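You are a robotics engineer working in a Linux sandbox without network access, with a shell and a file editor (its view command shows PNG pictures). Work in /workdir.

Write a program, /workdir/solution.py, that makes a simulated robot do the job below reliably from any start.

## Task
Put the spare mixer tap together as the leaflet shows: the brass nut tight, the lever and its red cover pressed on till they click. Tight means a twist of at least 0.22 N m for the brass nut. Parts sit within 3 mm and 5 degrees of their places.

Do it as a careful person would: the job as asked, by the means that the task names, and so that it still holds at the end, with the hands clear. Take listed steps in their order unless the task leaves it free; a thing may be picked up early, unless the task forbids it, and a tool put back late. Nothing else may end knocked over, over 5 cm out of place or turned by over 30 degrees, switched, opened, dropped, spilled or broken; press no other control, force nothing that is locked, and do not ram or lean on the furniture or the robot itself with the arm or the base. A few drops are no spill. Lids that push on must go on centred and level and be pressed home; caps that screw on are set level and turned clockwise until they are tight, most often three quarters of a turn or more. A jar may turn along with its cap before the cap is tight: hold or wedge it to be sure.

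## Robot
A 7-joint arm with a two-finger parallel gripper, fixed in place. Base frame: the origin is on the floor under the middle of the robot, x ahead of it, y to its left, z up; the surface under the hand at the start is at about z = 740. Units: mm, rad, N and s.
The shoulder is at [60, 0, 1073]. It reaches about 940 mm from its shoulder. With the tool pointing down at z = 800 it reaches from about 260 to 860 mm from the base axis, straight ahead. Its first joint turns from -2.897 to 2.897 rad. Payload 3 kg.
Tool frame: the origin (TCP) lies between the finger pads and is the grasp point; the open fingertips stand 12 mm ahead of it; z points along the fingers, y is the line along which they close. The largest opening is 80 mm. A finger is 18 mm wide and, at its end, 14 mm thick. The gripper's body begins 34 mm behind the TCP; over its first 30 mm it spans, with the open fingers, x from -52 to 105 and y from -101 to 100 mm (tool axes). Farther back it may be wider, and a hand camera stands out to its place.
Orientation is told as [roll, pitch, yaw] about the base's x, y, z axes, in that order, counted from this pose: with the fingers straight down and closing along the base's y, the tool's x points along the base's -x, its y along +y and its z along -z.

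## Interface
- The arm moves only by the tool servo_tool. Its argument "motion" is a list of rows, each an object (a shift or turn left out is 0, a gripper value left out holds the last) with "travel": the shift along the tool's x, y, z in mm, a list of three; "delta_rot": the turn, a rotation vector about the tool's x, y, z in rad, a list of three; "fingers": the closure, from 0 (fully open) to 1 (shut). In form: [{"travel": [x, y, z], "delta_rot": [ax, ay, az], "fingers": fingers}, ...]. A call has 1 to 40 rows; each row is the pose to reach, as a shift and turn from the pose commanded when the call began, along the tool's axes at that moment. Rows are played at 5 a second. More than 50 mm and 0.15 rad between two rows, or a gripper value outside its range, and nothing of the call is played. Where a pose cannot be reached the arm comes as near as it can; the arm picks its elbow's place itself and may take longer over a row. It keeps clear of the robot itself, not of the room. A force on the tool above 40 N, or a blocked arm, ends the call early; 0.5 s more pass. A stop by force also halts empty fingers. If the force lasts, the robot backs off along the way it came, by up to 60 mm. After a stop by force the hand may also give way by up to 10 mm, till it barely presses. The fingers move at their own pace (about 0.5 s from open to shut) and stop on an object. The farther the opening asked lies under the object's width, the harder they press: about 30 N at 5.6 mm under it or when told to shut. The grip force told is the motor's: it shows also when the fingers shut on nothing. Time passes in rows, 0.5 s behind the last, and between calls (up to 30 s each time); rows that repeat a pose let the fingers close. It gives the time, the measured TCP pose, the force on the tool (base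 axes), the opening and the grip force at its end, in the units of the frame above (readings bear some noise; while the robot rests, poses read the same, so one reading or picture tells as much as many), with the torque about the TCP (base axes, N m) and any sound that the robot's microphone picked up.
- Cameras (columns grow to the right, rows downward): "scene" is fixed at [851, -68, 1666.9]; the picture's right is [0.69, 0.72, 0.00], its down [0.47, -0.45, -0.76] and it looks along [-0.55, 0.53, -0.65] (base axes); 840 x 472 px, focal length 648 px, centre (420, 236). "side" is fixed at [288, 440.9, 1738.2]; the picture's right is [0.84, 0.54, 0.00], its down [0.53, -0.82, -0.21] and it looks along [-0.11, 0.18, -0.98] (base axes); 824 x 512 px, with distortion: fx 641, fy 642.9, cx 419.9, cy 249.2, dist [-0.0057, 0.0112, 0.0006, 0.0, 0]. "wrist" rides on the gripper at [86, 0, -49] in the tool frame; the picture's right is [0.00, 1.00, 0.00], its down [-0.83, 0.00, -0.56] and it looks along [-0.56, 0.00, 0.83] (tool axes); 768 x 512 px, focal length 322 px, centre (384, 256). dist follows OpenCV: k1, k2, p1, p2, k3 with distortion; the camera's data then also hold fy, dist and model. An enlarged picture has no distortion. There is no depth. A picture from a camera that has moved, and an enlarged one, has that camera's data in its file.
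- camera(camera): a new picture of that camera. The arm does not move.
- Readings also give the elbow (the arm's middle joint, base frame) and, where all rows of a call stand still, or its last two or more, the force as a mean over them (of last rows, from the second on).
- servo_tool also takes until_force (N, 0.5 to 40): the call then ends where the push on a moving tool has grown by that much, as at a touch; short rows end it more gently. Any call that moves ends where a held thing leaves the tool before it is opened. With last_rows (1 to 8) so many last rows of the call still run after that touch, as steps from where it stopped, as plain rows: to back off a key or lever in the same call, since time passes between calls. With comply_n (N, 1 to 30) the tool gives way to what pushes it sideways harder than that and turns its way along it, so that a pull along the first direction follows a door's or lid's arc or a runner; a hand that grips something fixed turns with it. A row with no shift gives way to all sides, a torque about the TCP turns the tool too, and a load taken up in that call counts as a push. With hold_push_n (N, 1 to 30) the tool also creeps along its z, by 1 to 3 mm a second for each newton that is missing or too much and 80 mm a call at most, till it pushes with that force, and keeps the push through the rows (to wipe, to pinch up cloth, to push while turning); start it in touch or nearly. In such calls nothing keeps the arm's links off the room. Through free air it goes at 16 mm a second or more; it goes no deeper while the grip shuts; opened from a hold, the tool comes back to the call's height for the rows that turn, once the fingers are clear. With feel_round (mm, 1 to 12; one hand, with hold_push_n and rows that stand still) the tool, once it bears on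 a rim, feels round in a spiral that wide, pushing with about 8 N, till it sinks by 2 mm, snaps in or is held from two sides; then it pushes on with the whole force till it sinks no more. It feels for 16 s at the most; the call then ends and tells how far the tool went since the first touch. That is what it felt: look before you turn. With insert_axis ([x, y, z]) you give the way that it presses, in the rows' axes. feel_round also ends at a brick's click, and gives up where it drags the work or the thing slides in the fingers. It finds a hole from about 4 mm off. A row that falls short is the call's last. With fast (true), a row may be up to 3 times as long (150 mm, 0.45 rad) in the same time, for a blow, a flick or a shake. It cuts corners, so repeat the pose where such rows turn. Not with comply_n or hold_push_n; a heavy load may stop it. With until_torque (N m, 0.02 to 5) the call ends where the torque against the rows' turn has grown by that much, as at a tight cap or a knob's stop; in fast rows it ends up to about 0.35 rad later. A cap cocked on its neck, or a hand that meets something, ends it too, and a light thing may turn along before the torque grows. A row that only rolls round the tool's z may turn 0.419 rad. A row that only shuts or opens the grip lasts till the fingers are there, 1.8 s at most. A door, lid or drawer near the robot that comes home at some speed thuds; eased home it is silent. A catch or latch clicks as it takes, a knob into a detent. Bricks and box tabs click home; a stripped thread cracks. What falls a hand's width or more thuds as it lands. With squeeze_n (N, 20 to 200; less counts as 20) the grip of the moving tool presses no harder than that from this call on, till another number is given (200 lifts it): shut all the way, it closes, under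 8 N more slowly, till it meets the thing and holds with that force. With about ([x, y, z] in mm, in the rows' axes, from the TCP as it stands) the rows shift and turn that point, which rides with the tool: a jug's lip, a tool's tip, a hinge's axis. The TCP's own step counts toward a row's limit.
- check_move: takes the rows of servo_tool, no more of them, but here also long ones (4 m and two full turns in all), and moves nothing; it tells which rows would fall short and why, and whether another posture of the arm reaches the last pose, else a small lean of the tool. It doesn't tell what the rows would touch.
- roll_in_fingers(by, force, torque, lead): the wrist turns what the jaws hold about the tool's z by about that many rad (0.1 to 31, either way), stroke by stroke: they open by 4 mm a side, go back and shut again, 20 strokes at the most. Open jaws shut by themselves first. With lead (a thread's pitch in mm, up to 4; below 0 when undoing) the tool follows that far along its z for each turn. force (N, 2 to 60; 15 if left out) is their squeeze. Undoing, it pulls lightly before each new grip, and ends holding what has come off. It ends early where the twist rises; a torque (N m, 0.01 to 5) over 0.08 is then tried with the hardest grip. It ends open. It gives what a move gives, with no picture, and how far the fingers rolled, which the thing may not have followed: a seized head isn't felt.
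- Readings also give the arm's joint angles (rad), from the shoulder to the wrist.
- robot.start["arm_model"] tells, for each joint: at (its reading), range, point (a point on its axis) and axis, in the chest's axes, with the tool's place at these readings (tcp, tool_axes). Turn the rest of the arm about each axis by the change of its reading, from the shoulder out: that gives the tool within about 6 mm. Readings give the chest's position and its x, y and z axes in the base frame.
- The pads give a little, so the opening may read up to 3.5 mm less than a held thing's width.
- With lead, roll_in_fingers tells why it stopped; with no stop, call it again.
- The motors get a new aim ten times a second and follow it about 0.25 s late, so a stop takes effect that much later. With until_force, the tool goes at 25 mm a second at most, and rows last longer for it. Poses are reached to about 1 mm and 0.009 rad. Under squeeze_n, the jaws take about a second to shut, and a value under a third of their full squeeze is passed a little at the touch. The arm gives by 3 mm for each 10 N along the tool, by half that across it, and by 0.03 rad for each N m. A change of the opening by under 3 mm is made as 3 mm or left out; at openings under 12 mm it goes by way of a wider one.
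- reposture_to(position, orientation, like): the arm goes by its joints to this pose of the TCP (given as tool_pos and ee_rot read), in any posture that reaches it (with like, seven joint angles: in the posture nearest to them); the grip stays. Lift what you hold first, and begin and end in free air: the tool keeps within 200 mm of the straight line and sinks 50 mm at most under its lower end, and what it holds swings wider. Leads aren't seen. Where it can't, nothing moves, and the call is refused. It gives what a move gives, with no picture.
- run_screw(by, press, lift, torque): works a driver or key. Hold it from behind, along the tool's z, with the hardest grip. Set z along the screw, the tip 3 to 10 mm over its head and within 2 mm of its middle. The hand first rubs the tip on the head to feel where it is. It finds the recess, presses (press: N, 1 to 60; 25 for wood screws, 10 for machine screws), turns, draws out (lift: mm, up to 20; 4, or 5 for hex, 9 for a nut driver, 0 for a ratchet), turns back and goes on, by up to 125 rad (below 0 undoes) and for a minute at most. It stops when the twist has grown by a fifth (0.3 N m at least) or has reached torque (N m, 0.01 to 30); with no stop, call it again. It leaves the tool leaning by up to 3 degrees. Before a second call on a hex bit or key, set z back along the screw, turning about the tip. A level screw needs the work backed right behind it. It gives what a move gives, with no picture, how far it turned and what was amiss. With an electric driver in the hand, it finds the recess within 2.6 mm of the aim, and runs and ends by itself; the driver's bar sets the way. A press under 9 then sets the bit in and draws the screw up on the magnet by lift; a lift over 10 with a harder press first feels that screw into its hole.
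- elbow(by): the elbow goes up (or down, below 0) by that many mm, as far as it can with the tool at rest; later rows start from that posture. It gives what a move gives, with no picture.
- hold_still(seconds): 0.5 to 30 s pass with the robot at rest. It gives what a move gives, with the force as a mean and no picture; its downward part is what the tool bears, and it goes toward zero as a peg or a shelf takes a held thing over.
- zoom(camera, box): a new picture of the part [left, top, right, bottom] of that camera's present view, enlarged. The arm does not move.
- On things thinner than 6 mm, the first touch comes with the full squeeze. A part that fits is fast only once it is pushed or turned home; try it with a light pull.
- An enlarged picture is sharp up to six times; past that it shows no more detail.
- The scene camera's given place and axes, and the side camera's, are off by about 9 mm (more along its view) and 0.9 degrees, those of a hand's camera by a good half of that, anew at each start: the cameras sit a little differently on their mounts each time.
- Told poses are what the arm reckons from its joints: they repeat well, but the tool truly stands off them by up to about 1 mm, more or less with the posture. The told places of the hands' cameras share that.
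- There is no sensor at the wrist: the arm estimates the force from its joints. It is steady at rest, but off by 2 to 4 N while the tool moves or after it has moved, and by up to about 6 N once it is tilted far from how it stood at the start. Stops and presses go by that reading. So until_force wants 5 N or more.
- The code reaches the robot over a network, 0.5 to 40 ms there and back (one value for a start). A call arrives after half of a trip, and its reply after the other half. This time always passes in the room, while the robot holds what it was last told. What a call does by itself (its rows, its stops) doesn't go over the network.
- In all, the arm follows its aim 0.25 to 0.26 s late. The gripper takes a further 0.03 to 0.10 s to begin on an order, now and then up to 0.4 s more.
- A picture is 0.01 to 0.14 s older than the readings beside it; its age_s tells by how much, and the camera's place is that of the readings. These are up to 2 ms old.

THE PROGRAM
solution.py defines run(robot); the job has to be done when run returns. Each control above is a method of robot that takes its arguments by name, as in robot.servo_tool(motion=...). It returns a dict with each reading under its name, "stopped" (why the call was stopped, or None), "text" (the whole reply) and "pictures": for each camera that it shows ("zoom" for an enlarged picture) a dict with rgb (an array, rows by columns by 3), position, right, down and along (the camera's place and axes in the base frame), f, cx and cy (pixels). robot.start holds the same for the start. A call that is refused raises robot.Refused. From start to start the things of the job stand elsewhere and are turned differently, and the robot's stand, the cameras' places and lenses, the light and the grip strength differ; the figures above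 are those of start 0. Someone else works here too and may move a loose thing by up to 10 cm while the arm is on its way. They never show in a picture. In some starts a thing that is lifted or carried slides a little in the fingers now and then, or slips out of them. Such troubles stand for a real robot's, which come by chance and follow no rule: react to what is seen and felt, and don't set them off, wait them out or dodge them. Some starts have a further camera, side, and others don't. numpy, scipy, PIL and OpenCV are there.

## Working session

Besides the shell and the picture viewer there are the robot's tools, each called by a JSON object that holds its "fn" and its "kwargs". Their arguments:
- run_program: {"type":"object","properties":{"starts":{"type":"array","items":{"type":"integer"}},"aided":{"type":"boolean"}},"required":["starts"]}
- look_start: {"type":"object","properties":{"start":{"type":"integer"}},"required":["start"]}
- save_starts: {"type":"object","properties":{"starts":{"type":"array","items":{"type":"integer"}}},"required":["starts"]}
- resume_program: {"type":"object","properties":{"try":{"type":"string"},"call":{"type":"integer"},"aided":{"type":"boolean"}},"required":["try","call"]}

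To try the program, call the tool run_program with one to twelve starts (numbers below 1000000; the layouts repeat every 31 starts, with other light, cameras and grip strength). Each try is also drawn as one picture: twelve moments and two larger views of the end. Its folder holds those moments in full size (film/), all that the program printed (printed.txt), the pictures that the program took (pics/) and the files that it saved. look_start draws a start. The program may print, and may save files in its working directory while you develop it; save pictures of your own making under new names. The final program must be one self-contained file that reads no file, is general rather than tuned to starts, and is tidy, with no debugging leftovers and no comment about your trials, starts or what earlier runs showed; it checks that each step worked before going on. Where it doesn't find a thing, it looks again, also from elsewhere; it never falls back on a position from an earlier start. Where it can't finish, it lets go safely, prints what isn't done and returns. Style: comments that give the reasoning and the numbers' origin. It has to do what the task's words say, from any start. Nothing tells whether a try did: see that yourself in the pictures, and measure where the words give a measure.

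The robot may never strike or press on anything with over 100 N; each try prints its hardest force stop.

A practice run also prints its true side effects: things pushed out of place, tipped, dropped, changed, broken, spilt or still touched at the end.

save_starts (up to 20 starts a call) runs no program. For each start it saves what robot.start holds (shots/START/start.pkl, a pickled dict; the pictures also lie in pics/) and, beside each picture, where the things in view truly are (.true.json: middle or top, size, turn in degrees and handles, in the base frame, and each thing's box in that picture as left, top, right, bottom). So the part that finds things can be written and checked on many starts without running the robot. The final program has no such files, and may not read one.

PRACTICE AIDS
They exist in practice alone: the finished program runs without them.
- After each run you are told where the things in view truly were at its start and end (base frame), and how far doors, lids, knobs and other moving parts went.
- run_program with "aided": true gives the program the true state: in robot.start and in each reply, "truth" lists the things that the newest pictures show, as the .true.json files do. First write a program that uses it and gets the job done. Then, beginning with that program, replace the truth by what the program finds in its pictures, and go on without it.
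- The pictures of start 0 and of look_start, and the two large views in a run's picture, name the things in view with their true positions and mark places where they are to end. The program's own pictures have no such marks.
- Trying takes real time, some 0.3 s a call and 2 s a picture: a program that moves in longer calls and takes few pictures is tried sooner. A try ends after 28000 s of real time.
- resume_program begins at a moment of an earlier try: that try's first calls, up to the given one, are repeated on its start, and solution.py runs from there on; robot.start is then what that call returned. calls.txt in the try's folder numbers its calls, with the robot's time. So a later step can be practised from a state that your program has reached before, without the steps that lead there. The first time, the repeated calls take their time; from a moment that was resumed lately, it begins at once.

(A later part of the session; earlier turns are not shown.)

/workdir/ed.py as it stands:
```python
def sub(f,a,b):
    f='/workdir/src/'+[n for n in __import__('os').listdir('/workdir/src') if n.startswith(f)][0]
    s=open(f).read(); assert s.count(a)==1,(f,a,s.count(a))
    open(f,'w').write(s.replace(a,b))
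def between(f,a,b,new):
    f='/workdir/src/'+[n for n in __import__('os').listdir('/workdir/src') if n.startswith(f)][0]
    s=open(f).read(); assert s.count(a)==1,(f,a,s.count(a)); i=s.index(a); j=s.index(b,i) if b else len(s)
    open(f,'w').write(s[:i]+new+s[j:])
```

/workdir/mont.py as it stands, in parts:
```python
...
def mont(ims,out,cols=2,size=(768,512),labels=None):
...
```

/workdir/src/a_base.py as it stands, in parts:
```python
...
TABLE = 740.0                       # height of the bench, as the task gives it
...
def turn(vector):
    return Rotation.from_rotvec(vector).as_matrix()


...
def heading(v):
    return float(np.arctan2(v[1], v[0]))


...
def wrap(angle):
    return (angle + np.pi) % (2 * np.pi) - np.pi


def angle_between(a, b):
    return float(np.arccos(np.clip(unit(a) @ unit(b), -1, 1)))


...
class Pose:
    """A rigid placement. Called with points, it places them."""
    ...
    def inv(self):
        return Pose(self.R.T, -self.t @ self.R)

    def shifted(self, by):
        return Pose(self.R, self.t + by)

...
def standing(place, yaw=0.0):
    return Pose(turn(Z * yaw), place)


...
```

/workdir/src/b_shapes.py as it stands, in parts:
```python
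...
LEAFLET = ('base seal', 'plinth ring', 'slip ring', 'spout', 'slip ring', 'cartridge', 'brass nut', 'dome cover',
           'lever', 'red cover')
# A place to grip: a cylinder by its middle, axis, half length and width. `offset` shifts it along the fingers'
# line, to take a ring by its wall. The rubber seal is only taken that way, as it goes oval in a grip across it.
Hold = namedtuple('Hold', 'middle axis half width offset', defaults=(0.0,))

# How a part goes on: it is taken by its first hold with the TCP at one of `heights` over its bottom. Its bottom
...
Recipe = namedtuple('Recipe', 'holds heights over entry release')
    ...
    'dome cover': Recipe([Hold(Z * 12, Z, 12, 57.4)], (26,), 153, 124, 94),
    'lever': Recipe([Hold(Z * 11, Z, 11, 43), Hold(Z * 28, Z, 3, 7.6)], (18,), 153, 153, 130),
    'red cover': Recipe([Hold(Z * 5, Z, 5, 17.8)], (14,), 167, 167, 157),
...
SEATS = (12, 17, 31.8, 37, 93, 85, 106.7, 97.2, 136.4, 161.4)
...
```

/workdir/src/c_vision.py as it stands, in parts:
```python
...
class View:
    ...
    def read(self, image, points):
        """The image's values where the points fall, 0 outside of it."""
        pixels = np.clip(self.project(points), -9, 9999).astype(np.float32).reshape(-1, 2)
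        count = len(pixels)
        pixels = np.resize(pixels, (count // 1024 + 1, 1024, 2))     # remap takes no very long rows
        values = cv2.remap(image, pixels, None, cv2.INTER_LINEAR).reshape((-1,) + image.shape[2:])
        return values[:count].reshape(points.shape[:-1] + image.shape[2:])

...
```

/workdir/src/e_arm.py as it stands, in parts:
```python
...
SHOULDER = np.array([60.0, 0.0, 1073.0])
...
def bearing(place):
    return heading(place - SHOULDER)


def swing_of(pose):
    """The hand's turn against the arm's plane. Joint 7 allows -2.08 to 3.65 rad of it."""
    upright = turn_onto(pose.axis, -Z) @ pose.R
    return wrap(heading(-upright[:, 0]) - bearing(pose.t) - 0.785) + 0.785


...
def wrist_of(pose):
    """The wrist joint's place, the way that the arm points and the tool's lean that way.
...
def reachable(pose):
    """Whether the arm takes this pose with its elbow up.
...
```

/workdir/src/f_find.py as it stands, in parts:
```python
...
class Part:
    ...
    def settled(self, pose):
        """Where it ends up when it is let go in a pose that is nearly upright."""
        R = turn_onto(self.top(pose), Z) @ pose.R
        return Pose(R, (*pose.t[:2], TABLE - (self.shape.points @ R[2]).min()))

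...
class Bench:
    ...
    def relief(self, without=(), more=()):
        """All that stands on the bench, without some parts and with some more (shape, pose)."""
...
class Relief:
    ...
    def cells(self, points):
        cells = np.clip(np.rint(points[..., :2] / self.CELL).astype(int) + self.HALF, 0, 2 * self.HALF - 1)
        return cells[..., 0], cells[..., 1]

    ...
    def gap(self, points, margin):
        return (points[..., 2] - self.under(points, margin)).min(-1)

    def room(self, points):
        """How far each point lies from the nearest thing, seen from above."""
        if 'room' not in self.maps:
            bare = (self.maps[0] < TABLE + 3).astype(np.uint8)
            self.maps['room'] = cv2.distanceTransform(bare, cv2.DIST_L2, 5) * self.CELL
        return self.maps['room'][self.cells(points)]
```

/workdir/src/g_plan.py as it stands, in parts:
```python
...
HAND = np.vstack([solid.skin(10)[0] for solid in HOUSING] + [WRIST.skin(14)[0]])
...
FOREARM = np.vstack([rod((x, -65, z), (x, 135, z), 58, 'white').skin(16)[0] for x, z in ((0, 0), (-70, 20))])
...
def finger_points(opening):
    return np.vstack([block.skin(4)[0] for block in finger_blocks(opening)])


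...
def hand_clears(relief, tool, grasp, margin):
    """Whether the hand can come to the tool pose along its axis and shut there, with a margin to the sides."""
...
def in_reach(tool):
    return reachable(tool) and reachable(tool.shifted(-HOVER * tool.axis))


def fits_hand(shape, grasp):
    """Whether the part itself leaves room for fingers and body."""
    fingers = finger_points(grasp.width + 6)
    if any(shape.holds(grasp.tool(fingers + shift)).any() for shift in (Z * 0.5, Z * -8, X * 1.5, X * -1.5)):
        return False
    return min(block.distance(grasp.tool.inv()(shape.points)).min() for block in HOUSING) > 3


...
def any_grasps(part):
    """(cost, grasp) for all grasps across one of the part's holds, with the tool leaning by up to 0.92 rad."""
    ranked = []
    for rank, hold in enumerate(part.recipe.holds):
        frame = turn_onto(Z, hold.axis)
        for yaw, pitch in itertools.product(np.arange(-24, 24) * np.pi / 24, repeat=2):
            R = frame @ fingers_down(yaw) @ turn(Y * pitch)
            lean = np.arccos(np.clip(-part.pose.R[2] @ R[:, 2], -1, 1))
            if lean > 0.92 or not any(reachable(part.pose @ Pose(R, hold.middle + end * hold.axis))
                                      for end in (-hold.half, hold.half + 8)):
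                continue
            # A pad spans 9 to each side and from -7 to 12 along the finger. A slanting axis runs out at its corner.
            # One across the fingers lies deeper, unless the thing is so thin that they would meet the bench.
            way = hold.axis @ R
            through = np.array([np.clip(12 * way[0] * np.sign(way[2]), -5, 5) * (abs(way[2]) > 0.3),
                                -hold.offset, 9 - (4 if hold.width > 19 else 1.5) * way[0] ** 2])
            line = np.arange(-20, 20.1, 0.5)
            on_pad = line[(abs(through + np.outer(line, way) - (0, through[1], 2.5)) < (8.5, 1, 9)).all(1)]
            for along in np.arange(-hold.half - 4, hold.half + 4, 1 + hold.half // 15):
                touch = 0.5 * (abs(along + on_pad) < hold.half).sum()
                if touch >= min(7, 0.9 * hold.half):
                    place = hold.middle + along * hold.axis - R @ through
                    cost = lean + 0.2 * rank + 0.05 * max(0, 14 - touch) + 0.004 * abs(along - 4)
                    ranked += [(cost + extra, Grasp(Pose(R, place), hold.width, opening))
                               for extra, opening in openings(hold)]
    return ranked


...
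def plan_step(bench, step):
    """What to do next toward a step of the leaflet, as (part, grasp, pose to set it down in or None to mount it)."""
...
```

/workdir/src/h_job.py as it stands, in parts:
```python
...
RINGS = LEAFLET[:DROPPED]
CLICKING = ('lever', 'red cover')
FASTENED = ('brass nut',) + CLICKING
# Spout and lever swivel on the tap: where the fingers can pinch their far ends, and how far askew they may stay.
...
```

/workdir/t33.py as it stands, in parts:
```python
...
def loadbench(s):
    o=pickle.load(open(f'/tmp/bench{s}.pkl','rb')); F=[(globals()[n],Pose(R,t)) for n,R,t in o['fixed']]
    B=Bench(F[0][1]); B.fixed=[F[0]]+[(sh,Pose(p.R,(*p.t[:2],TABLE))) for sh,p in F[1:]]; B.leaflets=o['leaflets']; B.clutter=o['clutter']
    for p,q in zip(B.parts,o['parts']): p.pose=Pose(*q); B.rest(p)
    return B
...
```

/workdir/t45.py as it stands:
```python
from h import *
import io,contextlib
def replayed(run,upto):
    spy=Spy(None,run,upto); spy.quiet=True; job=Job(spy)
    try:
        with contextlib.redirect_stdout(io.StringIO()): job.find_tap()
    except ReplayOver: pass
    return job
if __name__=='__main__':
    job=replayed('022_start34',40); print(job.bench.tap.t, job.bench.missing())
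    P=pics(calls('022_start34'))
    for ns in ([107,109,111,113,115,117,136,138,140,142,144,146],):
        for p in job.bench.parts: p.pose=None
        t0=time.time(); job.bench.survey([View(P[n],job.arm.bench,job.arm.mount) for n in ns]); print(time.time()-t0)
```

View /workdir/runs/031_start17/film.png

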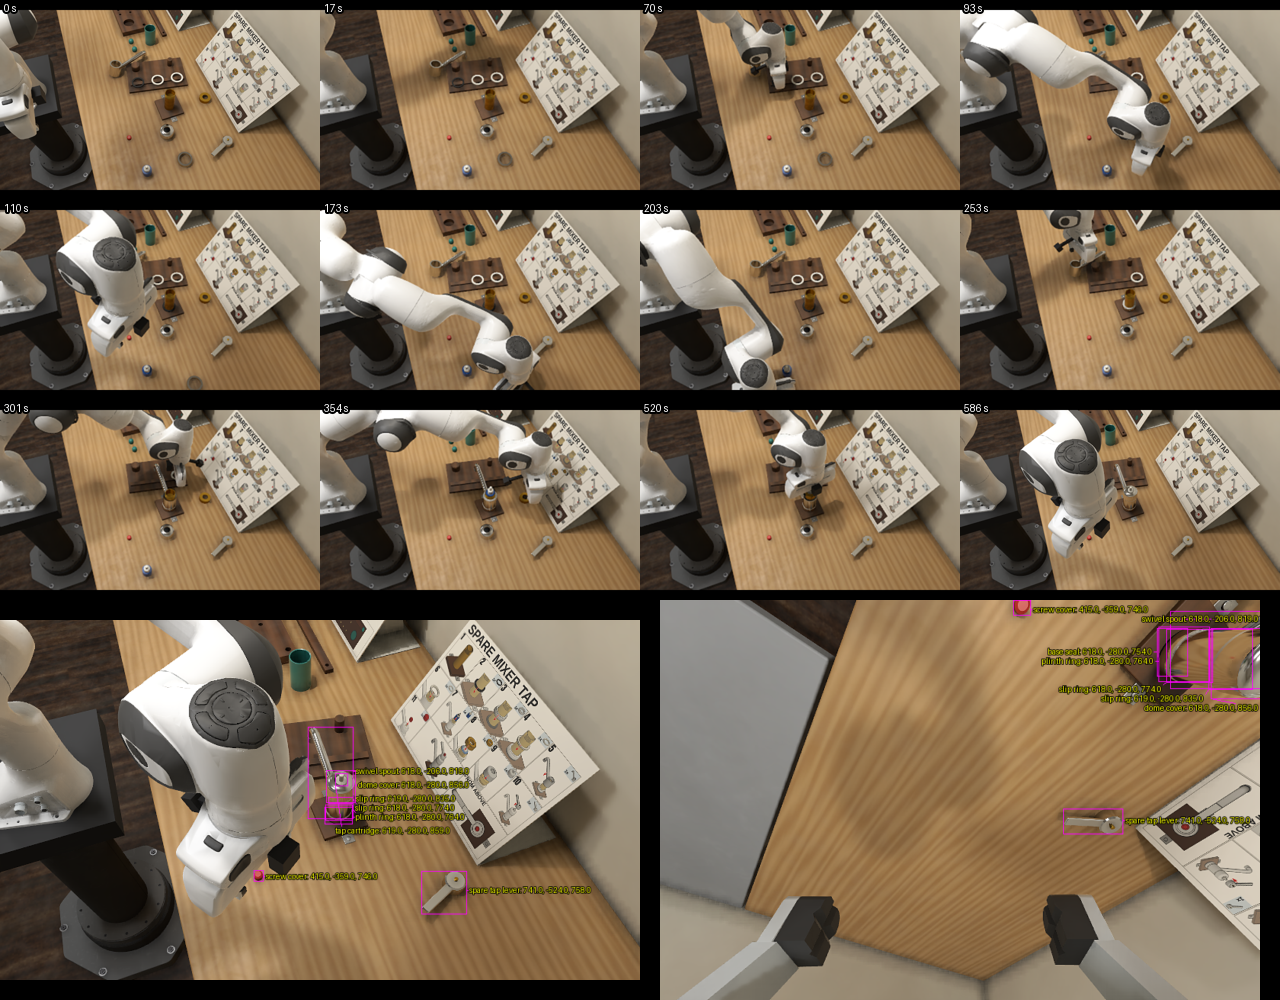

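```bash
cd /workdir && export OMP_NUM_THREADS=1 && cat > t71.py <<'E'
from t45 import *
job=replayed('031_start17',40); B=job.bench
p=B.parts[8]; print(p.pose.t,p.pose.yaw,np.linalg.norm(p.pose.t[:2]),np.linalg.norm((p.pose.t-SHOULDER)[:2]))
for k in range(8):
    q=B.parts[k]; q.fitted=True; q.pose=B.tap.shifted(Z*SEATS[k])
rel=B.relief([p])
R=any_grasps(p); print(len(R))
from collections import Counter
c=Counter()
for cost,g in R:
    t=p.pose@g.tool
    key=(g.width,reachable(t),in_reach(t),hand_clears(rel,t,g,3),fits_hand(p.shape,g)); c[key]+=1
for k,v in c.items(): print(k,v)
for cost,g in R:
    t=p.pose@g.tool
    if in_reach(t) and hand_clears(rel,t,g,3) and fits_hand(p.shape,g): print(round(cost,2),g.width,g.tool.t,round(angle_between(t.axis,-Z),2),round(swing_of(t),2))
print(B.leaflets[::68])
E
python t71.py | cut -c1-150 | head -70; sed -n '/^===== 1 plinth/,/TROUBLE/p' runs/031_start17/printed.txt | head -30 | cut -c1-220;  sed -n '/^===== 7 dome/,/TROUBLE/p' runs/031_start157/printed.txt | head -24 | cut -c1-260; sed -n '/^===== 3 cartridge/,/TROUBLE/p' runs/031_start20/printed.txt | head -34 | cut -c1-220
```

```text
[ 774.59 -505.12  740.  ] 0.40827659946216677 924.7334521096532 875.0893286930049
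1842
(43, False, False, False, False) 536
(43, True, True, False, False) 628
(7.6, True, True, False, False) 638
(7.6, True, True, False, np.True_) 32
(7.6, False, False, False, False) 8
[[ 846.76  429.98  740.  ]
 [ 840.77  426.96  740.  ]
 [ 840.78  423.96  740.  ]
 [ 840.79  420.96  740.  ]
 [ 840.8   417.96  740.  ]
 [ 840.81  414.96  740.  ]
 [ 840.82  411.96  740.  ]
 [ 840.83  408.96  740.  ]
 [ 840.84  405.96  740.  ]
 [ 840.85  402.96  740.  ]
 [ 840.86  399.96  740.  ]
 [ 840.87  396.96  740.  ]
 [ 840.88  393.96  740.  ]
 [ 840.89  390.96  740.  ]
 [ 840.9   387.96  740.  ]
 [ 840.91  384.96  740.  ]
 [ 840.92  381.96  740.  ]
 [ 840.93  378.96  740.  ]
 [ 840.94  375.96  740.  ]
 [ 840.95  372.96  740.  ]
 [ 840.96  369.96  740.  ]
 [ 840.97  366.96  740.  ]
 [ 840.98  363.96  740.  ]
 [ 840.99  360.96  740.  ]
 [ 841.    357.96  740.  ]
 [ 841.01  354.96  740.  ]
 [ 841.02  351.96  740.  ]
 [ 841.03  348.96  740.  ]
 [ 841.04  345.96  740.  ]
 [ 841.05  342.96  740.  ]
 [ 841.06  339.96  740.  ]
 [ 841.07  336.96  740.  ]
 [ 841.08  333.96  740.  ]
 [ 841.09  330.96  740.  ]
 [ 841.1   327.96  740.  ]
 [ 841.11  324.96  740.  ]
 [ 841.11  321.96  740.  ]
 [ 841.12  318.96  740.  ]
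 [ 841.13  315.96  740.  ]
 [ 841.14  312.96  740.  ]
 [ 841.15  309.96  740.  ]
 [ 841.16  306.96  740.  ]
 [ 841.17  303.96  740.  ]
 [ 841.18  300.96  740.  ]
 [ 841.19  297.96  740.  ]
 [ 841.2   294.96  740.  ]
 [ 841.21  291.96  740.  ]
 [ 841.22  288.96  740.  ]
 [ 841.23  285.96  740.  ]
 [ 841.24  282.96  740.  ]
 [ 841.25  279.96  740.  ]
 [ 841.26  276.96  740.  ]
 [ 841.27  273.96  740.  ]
 [ 841.28  270.96  740.  ]
 [ 841.29  267.96  740.  ]
 [ 841.3   264.96  740.  ]
 [ 841.31  261.96  740.  ]
 [ 841.32  258.96  740.  ]
 [ 841.33  255.96  740.  ]
 [ 841.34  252.96  740.  ]
 [ 841.35  249.96  740.  ]
 [ 841.36  246.96  740.  ]
 [ 841.37  243.96  740.  ]
===== 1 plinth ring mount [ 0.   0.  14.5] 74.5
  [43] t92.5 15  [590.2 -514.6 814.2] [0.004 0.0 -0.78] F[0.6 0.9 1.4] T[0.13 0.15 -0.04] w74.2/0.0 
      miss [ 0.45  0.56 -0.3 ] [ 2.84 -2.82  2.13]
  [44] pic
AGAIN plinth ring [ 590.39 -516.94  739.63] [ 0.65 -1.78 -0.37] [0. 0. 0.] 0.8 0.9435802698135376
  [45] t94.0 3  [590.9 -517.6 799.1] [-0.005 -0.004 -0.78] F[-0.1 0.0 0.3] T[0.25 0.11 -0.06] w74.2/0.0 
      miss [ 0.51 -0.66 -0.4 ] [-6.37  0.68  2.12]
  [46] t96.9 12 until_force=6.0 [589.4 -516.3 758.1] [0.003 0.002 -0.78] F[0.7 1.0 1.1] T[0.17 0.25 0.18] w74.2/0.0 
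      miss [-0.99  0.64  0.6 ] [ 3.54 -0.69  2.12]
  [47] t97.8 2 until_force=6.0 [590.7 -517.4 754.8] [-0.002 0.0 -0.787] F[-0.9 0.8 1.0] T[0.32 0.04 0.05] w74.2/0.2 
      miss [ 0.31 -0.46  0.3 ] [-1.42  1.41 -4.87]
  [48] t98.8 2 until_force=6.0 [590.4 -517.2 753.6] [-0.002 0.0 -0.787] F[-1.3 0.9 1.8] T[0.3 -0.03 0.09] w74.2/0.1 
      miss [ 0.01 -0.26 -0.9 ] [-1.42  1.41 -4.87]
  [49] t99.7 2 until_force=6.0 [590.8 -516.2 754.7] [-0.002 0.0 -0.778] F[-0.8 0.8 1.0] T[0.26 0.08 0.03] w74.2/0.0 
      miss [0.41 0.74 0.2 ] [-1.42  1.41  4.13]
  [50] t100.7 2 until_force=6.0 [590.4 -517.2 754.6] [-0.002 0.0 -0.778] F[-0.8 1.4 1.1] T[0.17 0.07 0.02] w74.2/0.0 
      miss [ 0.01 -0.26  0.1 ] [-1.42  1.41  4.13]
  [51] t102.2 3 squeeze_n=60 [589.8 -517.5 754.8] [0.007 0.002 -0.778] F[-0.2 0.7 2.0] T[0.31 0.16 0.04] w0.0/22.4 
  [52] t103.7 3  [589.8 -517.5 754.8] [0.007 0.002 -0.778] F[-0.4 0.7 1.8] T[0.31 0.14 0.05] w74.9/0.0 
  [53] t105.8 8  [589.9 -517.9 814.5] [0.007 0.002 -0.778] F[0.2 0.4 -1.7] T[0.26 0.01 0.01] w74.9/0.0 
      miss [ 0.31 -0.02 -0.3 ] [0. 0. 0.]
TROUBLE the fingers didn't get hold of the plinth ring
===== 1 plinth ring [ 342.71 -574.17  740.11] [ 0.36  0.15 14.06] 74.5
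  [71] t163.5 33  [585.0 -605.6 812.6] [-0.003 0.127 1.976] F[-0.3 1.0 0.6] T[0.14 0.04 0.06] w74.9/0.0 
      miss [ 0.69  0.65 -0.95] [ 4.75 -1.2   1.74]
  [72] pic
AGAIN plinth ring [ 586.18 -612.87  739.6 ] [-1.05  0.23 -0.4 ] [0. 0. 0.] 0.82 0.9577817916870117
  [73] t165.0 3  [584.5 -607.6 799.3] [0.002 0.133 1.978] F[-1.3 1.7 0.9] T[0.03 -0.04 -0.01] w74.9/0.1 
      miss [0.47 0.22 0.63] [-2.71  0.99  3.09]
  [74] t167.9 12 until_force=6.0 [585.8 -612.5 756.4] [0.002 0.133 1.978] F[-0.8 0.4 1.6] T[0.15 -0.13 0.19] w74.9/0.0 
===== 7 dome cover mount [ 0.  0. 26.] 73.4
  [322] t687.0 15  [434.1 618.9 824.0] [0.005 0.003 1.042] F[0.8 2.4 0.9] T[-0.22 0.06 -0.23] w74.3/0.0 
      miss [-0.74 -0.37 -2.  ] [-0.07  5.83 -1.89]
  [323] pic
AGAIN dome cover [435.49 620.12 740.14] [0.66 0.85 0.14] [-0.  0. -0.] 0.76 0.9440962076187134
  [324] t688.3 3  [435.8 620.0 811.6] [0.005 0.003 1.042] F[-0.4 1.2 -1.0] T[-0.1 -0.09 -0.04] w74.3/0.1 
      miss [ 0.31 -0.12  0.6 ] [-0.07  5.83 -1.89]
  [325] t691.2 12 until_force=6.0 [435.7 620.3 768.7] [-0.007 -0.002 1.042] F[1.2 1.8 0.7] T[-0.16 0.04 -0.16] w74.3/0.2 
      miss [ 0.21  0.18 -0.3 ] [-1.8  -7.05 -1.88]
  [326] t692.1 2 until_force=6.0 [435.7 619.8 765.8] [0.002 -0.004 1.051] F[1.7 2.7 -0.6] T[-0.31 0.14 -0.11] w74.3/0.0 
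      miss [ 0.21 -0.32 -0.2 ] [ 4.46 -0.27  7.13]
  [327] t693.4 3 squeeze_n=60 [435.8 619.7 766.3] [0.002 -0.004 1.051] F[1.9 2.9 -1.4] T[-0.36 0.21 -0.08] w56.6/26.8 
  [328] t695.4 7 until_force=20 [434.8 619.9 782.8] [0.005 -0.005 1.049] F[1.3 1.7 -1.8] T[-0.31 0.13 -0.13] w50.6/0.2 stopped in row 7: the force on the tool passed its limit at 40 N (the readings are from after the stop); the commanded pose is now the measur
      miss [-1.   0.2  0.5] [ 2.36  2.1  -1.99]
TROUBLE the dome cover slipped in the fingers
===== 7 dome cover mount [ 0.  0. 26.] 73.4
  [349] t744.6 17  [433.8 619.0 825.8] [0.004 0.002 1.03] F[0.4 1.4 0.4] T[-0.09 -0.04 -0.05] w73.6/0.1 
      miss [ 0.35  0.05 -0.2 ] [0.35 4.46 0.95]
  [350] pic
AGAIN dome cover [434.26 619.76 740.13] [0.81 0.81 0.13] [-0.  0. -0.] 0.75 0.9522476196289062
  [351] t745.9 3  [434.0 620.3 811.0] [-0.003 -0.002 1.03] F[0.1 0.6 0.9] T[-0.01 -0.09 -0.17] w73.6/0.2 
      miss [-0.26  0.54  0.  ] [ 0.17 -3.6   0.95]
  [352] t748.9 12 until_force=6.0 [433.9 619.2 769.4] [-0.003 -0.002 1.03] F[1.1 0.7 -0.7] T[-0.12 0.11 -0.1] w73.6/0.0 
      miss [-0.36 -0.56  0.4 ] [ 0.17 -3.6   0.95]
===== 3 cartridge [690.22 111.44 740.  ] [ 0.45  0.59 48.24] 39.1
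  [114] t237.7 14  [754.0 406.6 846.4] [0.0 0.258 -3.011] F[-0.6 1.0 -0.5] T[-0.14 -0.07 0.03] w38.8/0.0 
      miss [ 0.12 -0.29  0.21] [-0.5   3.76 -3.72]
  [115] pic
AGAIN cartridge [768.33 407.88 740.21] [-0.21 -0.99  0.21] [-0. -0. -0.] 0.82 0.39194223284721375
  [116] t239.0 3  [757.2 406.6 831.3] [-0.002 0.265 -3.002] F[-1.3 1.2 2.1] T[-0.19 -0.13 -0.02] w38.8/0.1 
      miss [-0.32  0.18 -0.41] [ 2.35 -2.91  5.8 ]
  [117] t241.9 12 until_force=6.0 [768.1 407.9 791.8] [-0.002 0.265 -3.011] F[-0.5 2.1 3.2] T[-0.23 0.0 0.1] w38.8/0.0 
      miss [-0.19  0.03  0.66] [ 2.34 -2.92 -3.2 ]
  [118] t242.8 2 until_force=6.0 [769.3 407.1 787.5] [0.0 0.257 -3.011] F[-1.7 0.7 0.3] T[-0.15 -0.21 0.0] w38.8/0.0 
      miss [ 0.24 -0.87 -0.74] [-0.64  4.76 -3.72]
  [119] t243.7 2 until_force=6.0 [769.5 408.4 788.7] [0.004 0.264 -3.002] F[-0.8 0.1 -1.0] T[-0.07 -0.28 0.07] w38.8/0.1 
      miss [0.44 0.43 0.46] [-3.53 -2.71  4.24]
  [120] t244.6 2 until_force=6.0 [768.5 407.9 787.6] [0.004 0.265 -3.002] F[-0.3 -0.5 0.3] T[0.04 0.05 0.0] w38.8/0.0 
      miss [-0.56 -0.07 -0.64] [-3.39 -3.7   4.24]
  [121] t245.5 2 until_force=6.0 [769.5 408.2 788.6] [-0.005 0.262 -3.014] F[-1.2 -0.4 -0.3] T[0.08 -0.27 -0.03] w38.8/0.1 
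      miss [0.44 0.23 0.36] [ 4.81  0.43 -5.42]
  [122] t246.8 3 squeeze_n=60 [769.5 408.2 788.5] [-0.005 0.262 -3.014] F[-1.3 -0.5 -0.4] T[0.06 -0.29 -0.01] w22.0/35.0 
  [123] t248.7 7 until_force=20 [769.6 408.3 804.2] [-0.005 0.262 -3.014] F[0.0 2.3 -0.4] T[-0.17 -0.02 0.0] w22.0/35.1 
      miss [ 0.1  0.1 -0.3] [0. 0. 0.]
  [124] t252.5 16  [691.7 110.7 816.8] [-0.002 0.257 2.927] F[-0.1 1.4 3.6] T[-0.07 -0.19 0.14] w8.4/35.6 
      miss [ 0.3  -0.48  3.3 ] [ 2.91  4.28 -0.  ]
TROUBLE the cartridge slipped in the fingers
```

```bash
cd /workdir && export OMP_NUM_THREADS=1 && cat > t71.py <<'E'
from t45 import *
job=replayed('031_start17',40); B=job.bench
p=B.parts[8]
for k in range(8):
    q=B.parts[k]; q.fitted=True; q.pose=B.tap.shifted(Z*SEATS[k])
rel=B.relief([p]); m=rel.maps[0]
im=cv2.applyColorMap(np.clip((m-TABLE)**.5*16,0,255).astype(np.uint8),cv2.COLORMAP_JET)[...,::-1].copy()
a,b=rel.cells(p.pose(p.shape.points)); im[a,b]=255
mont([im[620+100:620+560,620-420:620+250]],'pics/m71.png',1,(1340,920))
E
python t71.py
```

```text
(no output)
```

View /workdir/pics/m71.png

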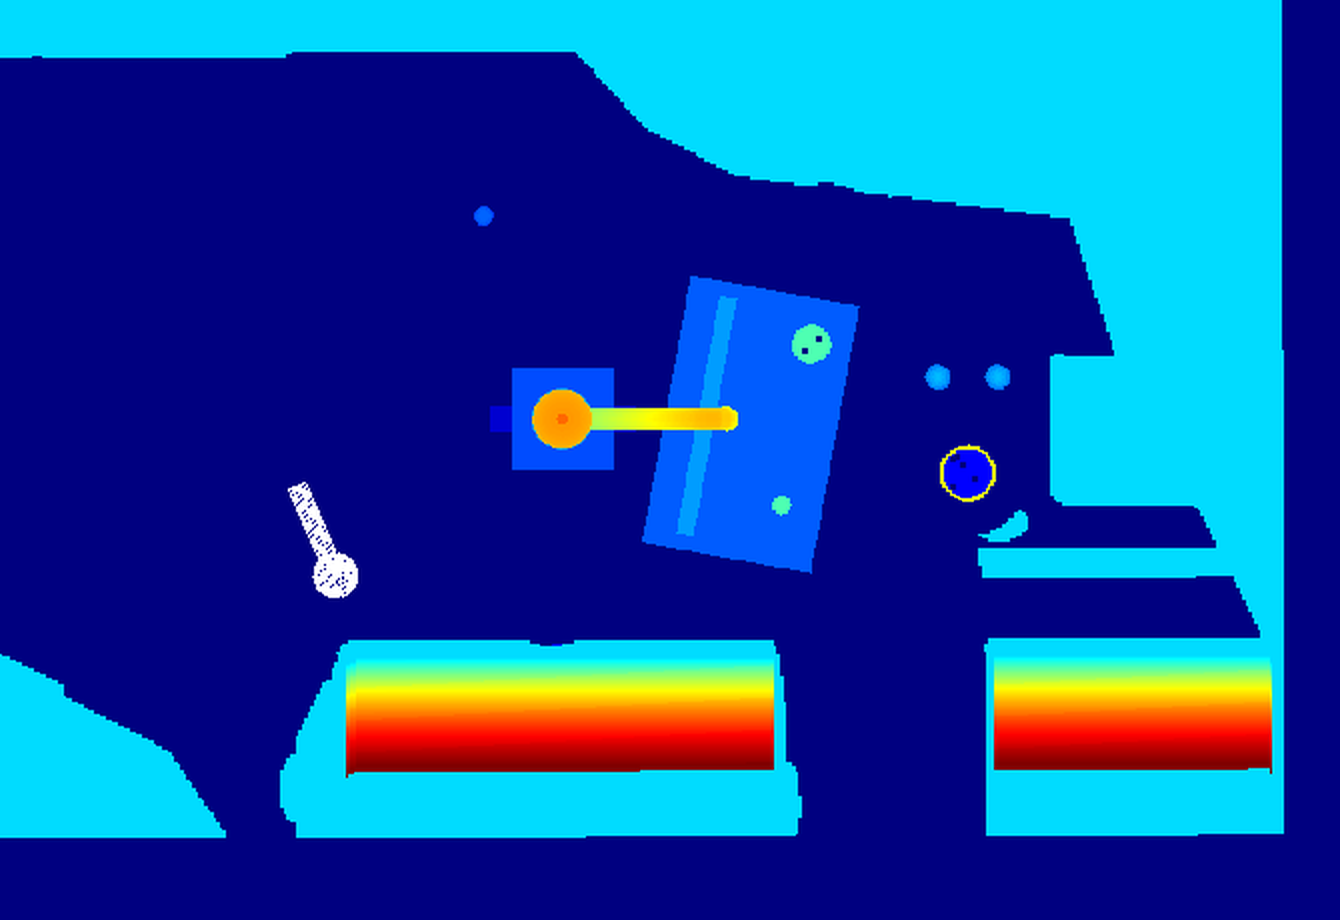

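```bash
cd /workdir && export OMP_NUM_THREADS=1 && python - <<'E'
import sys; sys.path.insert(0,'/workdir')
from ed import *
sub('b',"""# line, to take a ring by its wall. The rubber seal is only taken that way, as it goes oval in a grip across it.
Hold = namedtuple('Hold', 'middle axis half width offset', defaults=(0.0,))""",
"""# line, to take a ring by its wall. The rubber seal is only taken that way, as it goes oval in a grip across it.
# On a `flat` hold the fingers can only close along the part's y.
Hold = namedtuple('Hold', 'middle axis half width offset flat', defaults=(0.0, False))""")
sub('b',"""    'lever': Recipe([Hold(Z * 11, Z, 11, 43), Hold(Z * 28, Z, 3, 7.6)], (18,), 153, 153, 130),""",
"""    'lever': Recipe([Hold(Z * 11, Z, 11, 43), Hold(np.array([-50, 0, 23.3]), turn(Y * 0.18) @ X, 24, 17.8, flat=True),
                     Hold(Z * 28, Z, 3, 7.6)], (18,), 153, 153, 130),""")
sub('g',"""            if lean > 0.92 or not any(reachable(part.pose @ Pose(R, hold.middle + end * hold.axis))
                                      for end in (-hold.half, hold.half + 8)):
                continue
""","""            if lean > 0.92 or (hold.flat and abs(R[1, 1]) < 0.999):
                continue
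            if not any(reachable(part.pose @ Pose(R, hold.middle + end * hold.axis))
                       for end in (-hold.half, hold.half + 8)):
                continue
""")
E
cat > t72.py <<'E'
from t45 import *
job=replayed('031_start17',40); B=job.bench
for k in range(8):
    q=B.parts[k]; q.fitted=True; q.pose=B.tap.shifted(Z*SEATS[k])
for k in range(3):
    q,g,pose=plan_step(B,8); print(q.name,g.tool.t,g.width,g.opening,pose and pose.t,angle_between((q.pose@g.tool).axis,-Z),swing_of(q.pose@g.tool))
    if pose is None: break
    q.pose=q.settled(pose)
E
python t72.py
cat > t73.py <<'E'
__name__='x'; exec(open('t33.py').read())
# upright parts far out, whole job simulated
rng=np.random.default_rng(int(sys.argv[1]))
for s in map(int,sys.argv[2:]):
  for name in ('lever','lever','red cover','cartridge','brass nut','dome cover','plinth ring'):
    for rep in range(2):
        B=loadbench(s); step=LEAFLET.index(name)
        for k in range(step):
            p=B.parts[k]; p.fitted=True; p.pose=B.tap.shifted(Z*SEATS[k])
        p=B.parts[step]; rel=B.relief([p])
        for _ in range(3000):
            spot=B.tap(np.r_[rng.uniform(-100,350),rng.uniform(-100,190),0])*[1,1,0]+Z*TABLE
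            pose=standing(spot,rng.uniform(0,6.28))
            if rel.room(pose(p.shape.points)).min()>22 and 800<np.linalg.norm(spot[:2])<950: break
        else: continue
        p.pose=pose; out=f'{s} {name} r{np.linalg.norm(spot[:2]):.0f} rs{np.linalg.norm((spot-SHOULDER)[:2]):.0f} at{B.tap.inv()(spot)[:2].round()} yaw{wrap(pose.yaw-bearing(spot)):.1f}:'; t0=time.time()
        for k in range(6):
            try: q,g,pose=plan_step(B,step)
            except Stuck as e: out+=' FAIL'; break
            if pose is None: out+=' ok'; break
            out+=f' [{q.name if q is not p else ""} w{g.width:.0f} lean{angle_between((q.pose@g.tool).axis,-Z):.2f}]'
            q.pose=q.settled(pose)
        print(out,'%.0fs'%(time.time()-t0),flush=True)
E
ls /tmp/bench*.pkl | tr '\n' ' '; (python t73.py 1 0 3 4 > /tmp/a.txt 2>&1 &  python t73.py 2 7 9 12 > /tmp/b.txt 2>&1; wait); cat /tmp/a.txt /tmp/b.txt | sort -k2,2 | grep -v ": ok"
```

```text
/tmp/bench0.pkl /tmp/bench1.pkl /tmp/bench10.pkl /tmp/bench11.pkl /tmp/bench12.pkl /tmp/bench13.pkl /tmp/bench14.pkl /tmp/bench15.pkl /tmp/bench2.pkl /tmp/bench3.pkl /tmp/bench4.pkl /tmp/bench6.pkl /tmp/bench7.pkl /tmp/bench8.pkl /tmp/bench9.pkl 0 brass nut r843 rs812 at[226.  90.] yaw1.6: [ w50 lean0.26] ok 1s
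0 brass nut r874 rs840 at[290.  83.] yaw-2.2: [ w50 lean0.39] ok 1s
12 brass nut r870 rs844 at[224. 152.] yaw2.8: [ w50 lean0.39] ok 1s
12 brass nut r912 rs880 at[330. 137.] yaw1.7: [ w50 lean0.79] ok 0s
3 brass nut r848 rs794 at[227. 152.] yaw0.8: [ w50 lean0.13] ok 1s
3 brass nut r880 rs829 at[325. 136.] yaw0.4: [ w50 lean0.26] ok 1s
4 brass nut r843 rs788 at[341. 112.] yaw-0.6: [ w50 lean0.13] ok 1s
4 brass nut r877 rs820 at[288. 167.] yaw-0.1: [ w50 lean0.26] ok 1s
7 brass nut r870 rs815 at[335. 145.] yaw2.8: [ w50 lean0.26] ok 1s
0 cartridge r834 rs797 at[303.  23.] yaw2.8: [ w23 lean0.13] ok 1s
0 cartridge r924 rs893 at[272. 157.] yaw3.1: FAIL 0s
12 cartridge r865 rs835 at[276. 117.] yaw-1.0: [ w23 lean0.26] ok 1s
12 cartridge r940 rs910 at[313. 181.] yaw2.8: FAIL 0s
3 cartridge r880 rs827 at[266. 168.] yaw-1.6: [ w23 lean0.26] ok 1s
4 cartridge r875 rs818 at[290. 165.] yaw-2.0: [ w23 lean0.26] ok 1s
7 cartridge r849 rs795 at[329. 125.] yaw0.4: [ w23 lean0.13] ok 1s
9 cartridge r867 rs841 at[174. 146.] yaw1.3: [ w23 lean0.39] ok 1s
9 cartridge r925 rs893 at[280. 150.] yaw-1.7: FAIL 0s
0 dome cover r936 rs901 at[337. 125.] yaw-2.3: FAIL 0s
12 dome cover r840 rs812 at[232. 113.] yaw-0.8: [ w57 lean0.13] ok 1s
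12 dome cover r869 rs838 at[294. 110.] yaw2.5: [ w57 lean0.39] ok 1s
3 dome cover r885 rs833 at[313. 148.] yaw1.9: [ w57 lean0.26] ok 1s
4 dome cover r860 rs802 at[260. 158.] yaw0.2: [ w57 lean0.13] ok 1s
7 dome cover r833 rs792 at[ 10. 166.] yaw1.7: [ w57 lean0.13] ok 1s
9 dome cover r829 rs808 at[ 81. 148.] yaw-0.7: [ w57 lean0.13] ok 1s
0 lever r872 rs849 at[130. 176.] yaw-0.3: [ w18 lean0.08] ok 1s
0 lever r921 rs886 at[333. 110.] yaw2.4: FAIL 0s
12 lever r884 rs854 at[287. 132.] yaw0.3: [ w18 lean0.08] ok 1s
12 lever r914 rs884 at[305. 156.] yaw1.5: [ w8 lean0.79] ok 1s
12 lever r942 rs910 at[343. 164.] yaw0.3: [ w18 lean0.34] ok 1s
3 lever r870 rs820 at[333. 118.] yaw2.7: [ w43 lean0.26] ok 1s
3 lever r878 rs828 at[329. 131.] yaw-1.5: [ w43 lean0.39] ok 1s
3 lever r890 rs837 at[280. 172.] yaw0.7: [ w18 lean0.08] ok 1s
4 lever r834 rs775 at[-58. 163.] yaw-1.6: [ w43 lean0.26] ok 3s
4 lever r882 rs826 at[321. 162.] yaw-1.4: [ w43 lean0.39] ok 1s
7 lever r889 rs836 at[302. 177.] yaw0.6: [ w18 lean0.08] ok 1s
9 lever r838 rs802 at[289.  36.] yaw-2.1: [ w43 lean0.13] ok 1s
9 lever r840 rs805 at[275.  48.] yaw-0.6: [ w43 lean0.13] ok 1s
9 lever r902 rs871 at[260. 135.] yaw2.9: [ w43 lean0.65] ok 1s
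0 plinth ring r812 rs775 at[279.  13.] yaw-1.1: [spout w55 lean0.05] ok 1s
0 plinth ring r850 rs812 at[334.  16.] yaw1.0: [spout w55 lean0.05] [ w58 lean0.26] ok 2s
12 plinth ring r845 rs819 at[214. 129.] yaw1.0: [ w58 lean0.26] ok 1s
12 plinth ring r848 rs814 at[314.  70.] yaw0.1: [ w58 lean0.26] ok 1s
3 plinth ring r891 rs839 at[300. 163.] yaw-0.1: [ w58 lean0.39] ok 1s
3 plinth ring r892 rs841 at[318. 153.] yaw1.4: [ w58 lean0.39] ok 1s
9 plinth ring r823 rs800 at[108. 129.] yaw0.6: [ w58 lean0.13] ok 1s
9 plinth ring r848 rs810 at[317.  25.] yaw0.3: [ w58 lean0.13] ok 1s
0 red cover r846 rs814 at[250.  78.] yaw-1.6: [ w18 lean0.26] ok 1s
0 red cover r931 rs899 at[288. 154.] yaw1.9: FAIL 0s
12 red cover r817 rs787 at[250.  76.] yaw-1.3: [ w18 lean0.00] ok 1s
12 red cover r825 rs789 at[331.  29.] yaw2.0: [ w18 lean0.13] ok 1s
3 red cover r840 rs791 at[326.  88.] yaw-2.0: [ w18 lean0.13] ok 1s
3 red cover r843 rs791 at[263. 128.] yaw-0.0: [ w18 lean0.13] ok 1s
7 red cover r855 rs806 at[197. 170.] yaw1.6: [ w18 lean0.13] ok 0s
7 red cover r906 rs851 at[345. 179.] yaw-0.5: [ w18 lean0.52] ok 0s
9 red cover r856 rs828 at[198. 120.] yaw0.7: [ w18 lean0.39] ok 1s
9 red cover r861 rs830 at[249.  94.] yaw1.1: [ w18 lean0.26] ok 1sTraceback (most recent call last):
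  File "/workdir/t72.py", line 6, in <module>
    q,g,pose=plan_step(B,8); print(q.name,g.tool.t,g.width,g.opening,pose and pose.t,angle_between((q.pose@g.tool).axis,-Z),swing_of(q.pose@g.tool))
             ~~~~~~~~~^^^^^
  File "/workdir/src/g_plan.py", line 247, in plan_step
    return shift(part, [])
  File "/workdir/src/g_plan.py", line 236, in shift
    raise Stuck(f'the hand finds no way to take the {thing.name}')
h.Stuck: the hand finds no way to take the lever
```

```bash
cd /workdir && export OMP_NUM_THREADS=1 && cat > t71.py <<'E'
from t45 import *
job=replayed('031_start17',40); B=job.bench
p=B.parts[8]
for k in range(8):
    q=B.parts[k]; q.fitted=True; q.pose=B.tap.shifted(Z*SEATS[k])
rel=B.relief([p])
R=any_grasps(p); print(len(R))
n=0
for cost,g in sorted(R,key=lambda r:r[0]):
    t=p.pose@g.tool
    if g.width==17.8 and g.opening>30 and reachable(t):
        w,o,l=wrist_of(t); n+=1
        if n%4==0: print(round(cost,2),g.tool.t,'lean',round(l,2),'sw',round(swing_of(t),2),in_reach(t),hand_clears(rel,t,g,3),fits_hand(p.shape,g),'gaps',rel.gap(t(finger_points(g.opening)),2).round(),rel.gap(t(HAND),3).round(),rel.gap(standing(w,heading(o))(FOREARM),3).round())
print(p.pose.yaw-bearing(p.pose.t))
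E
python t71.py | cut -c1-150 | head -50
```

```text
1842
1.023595788535981
```

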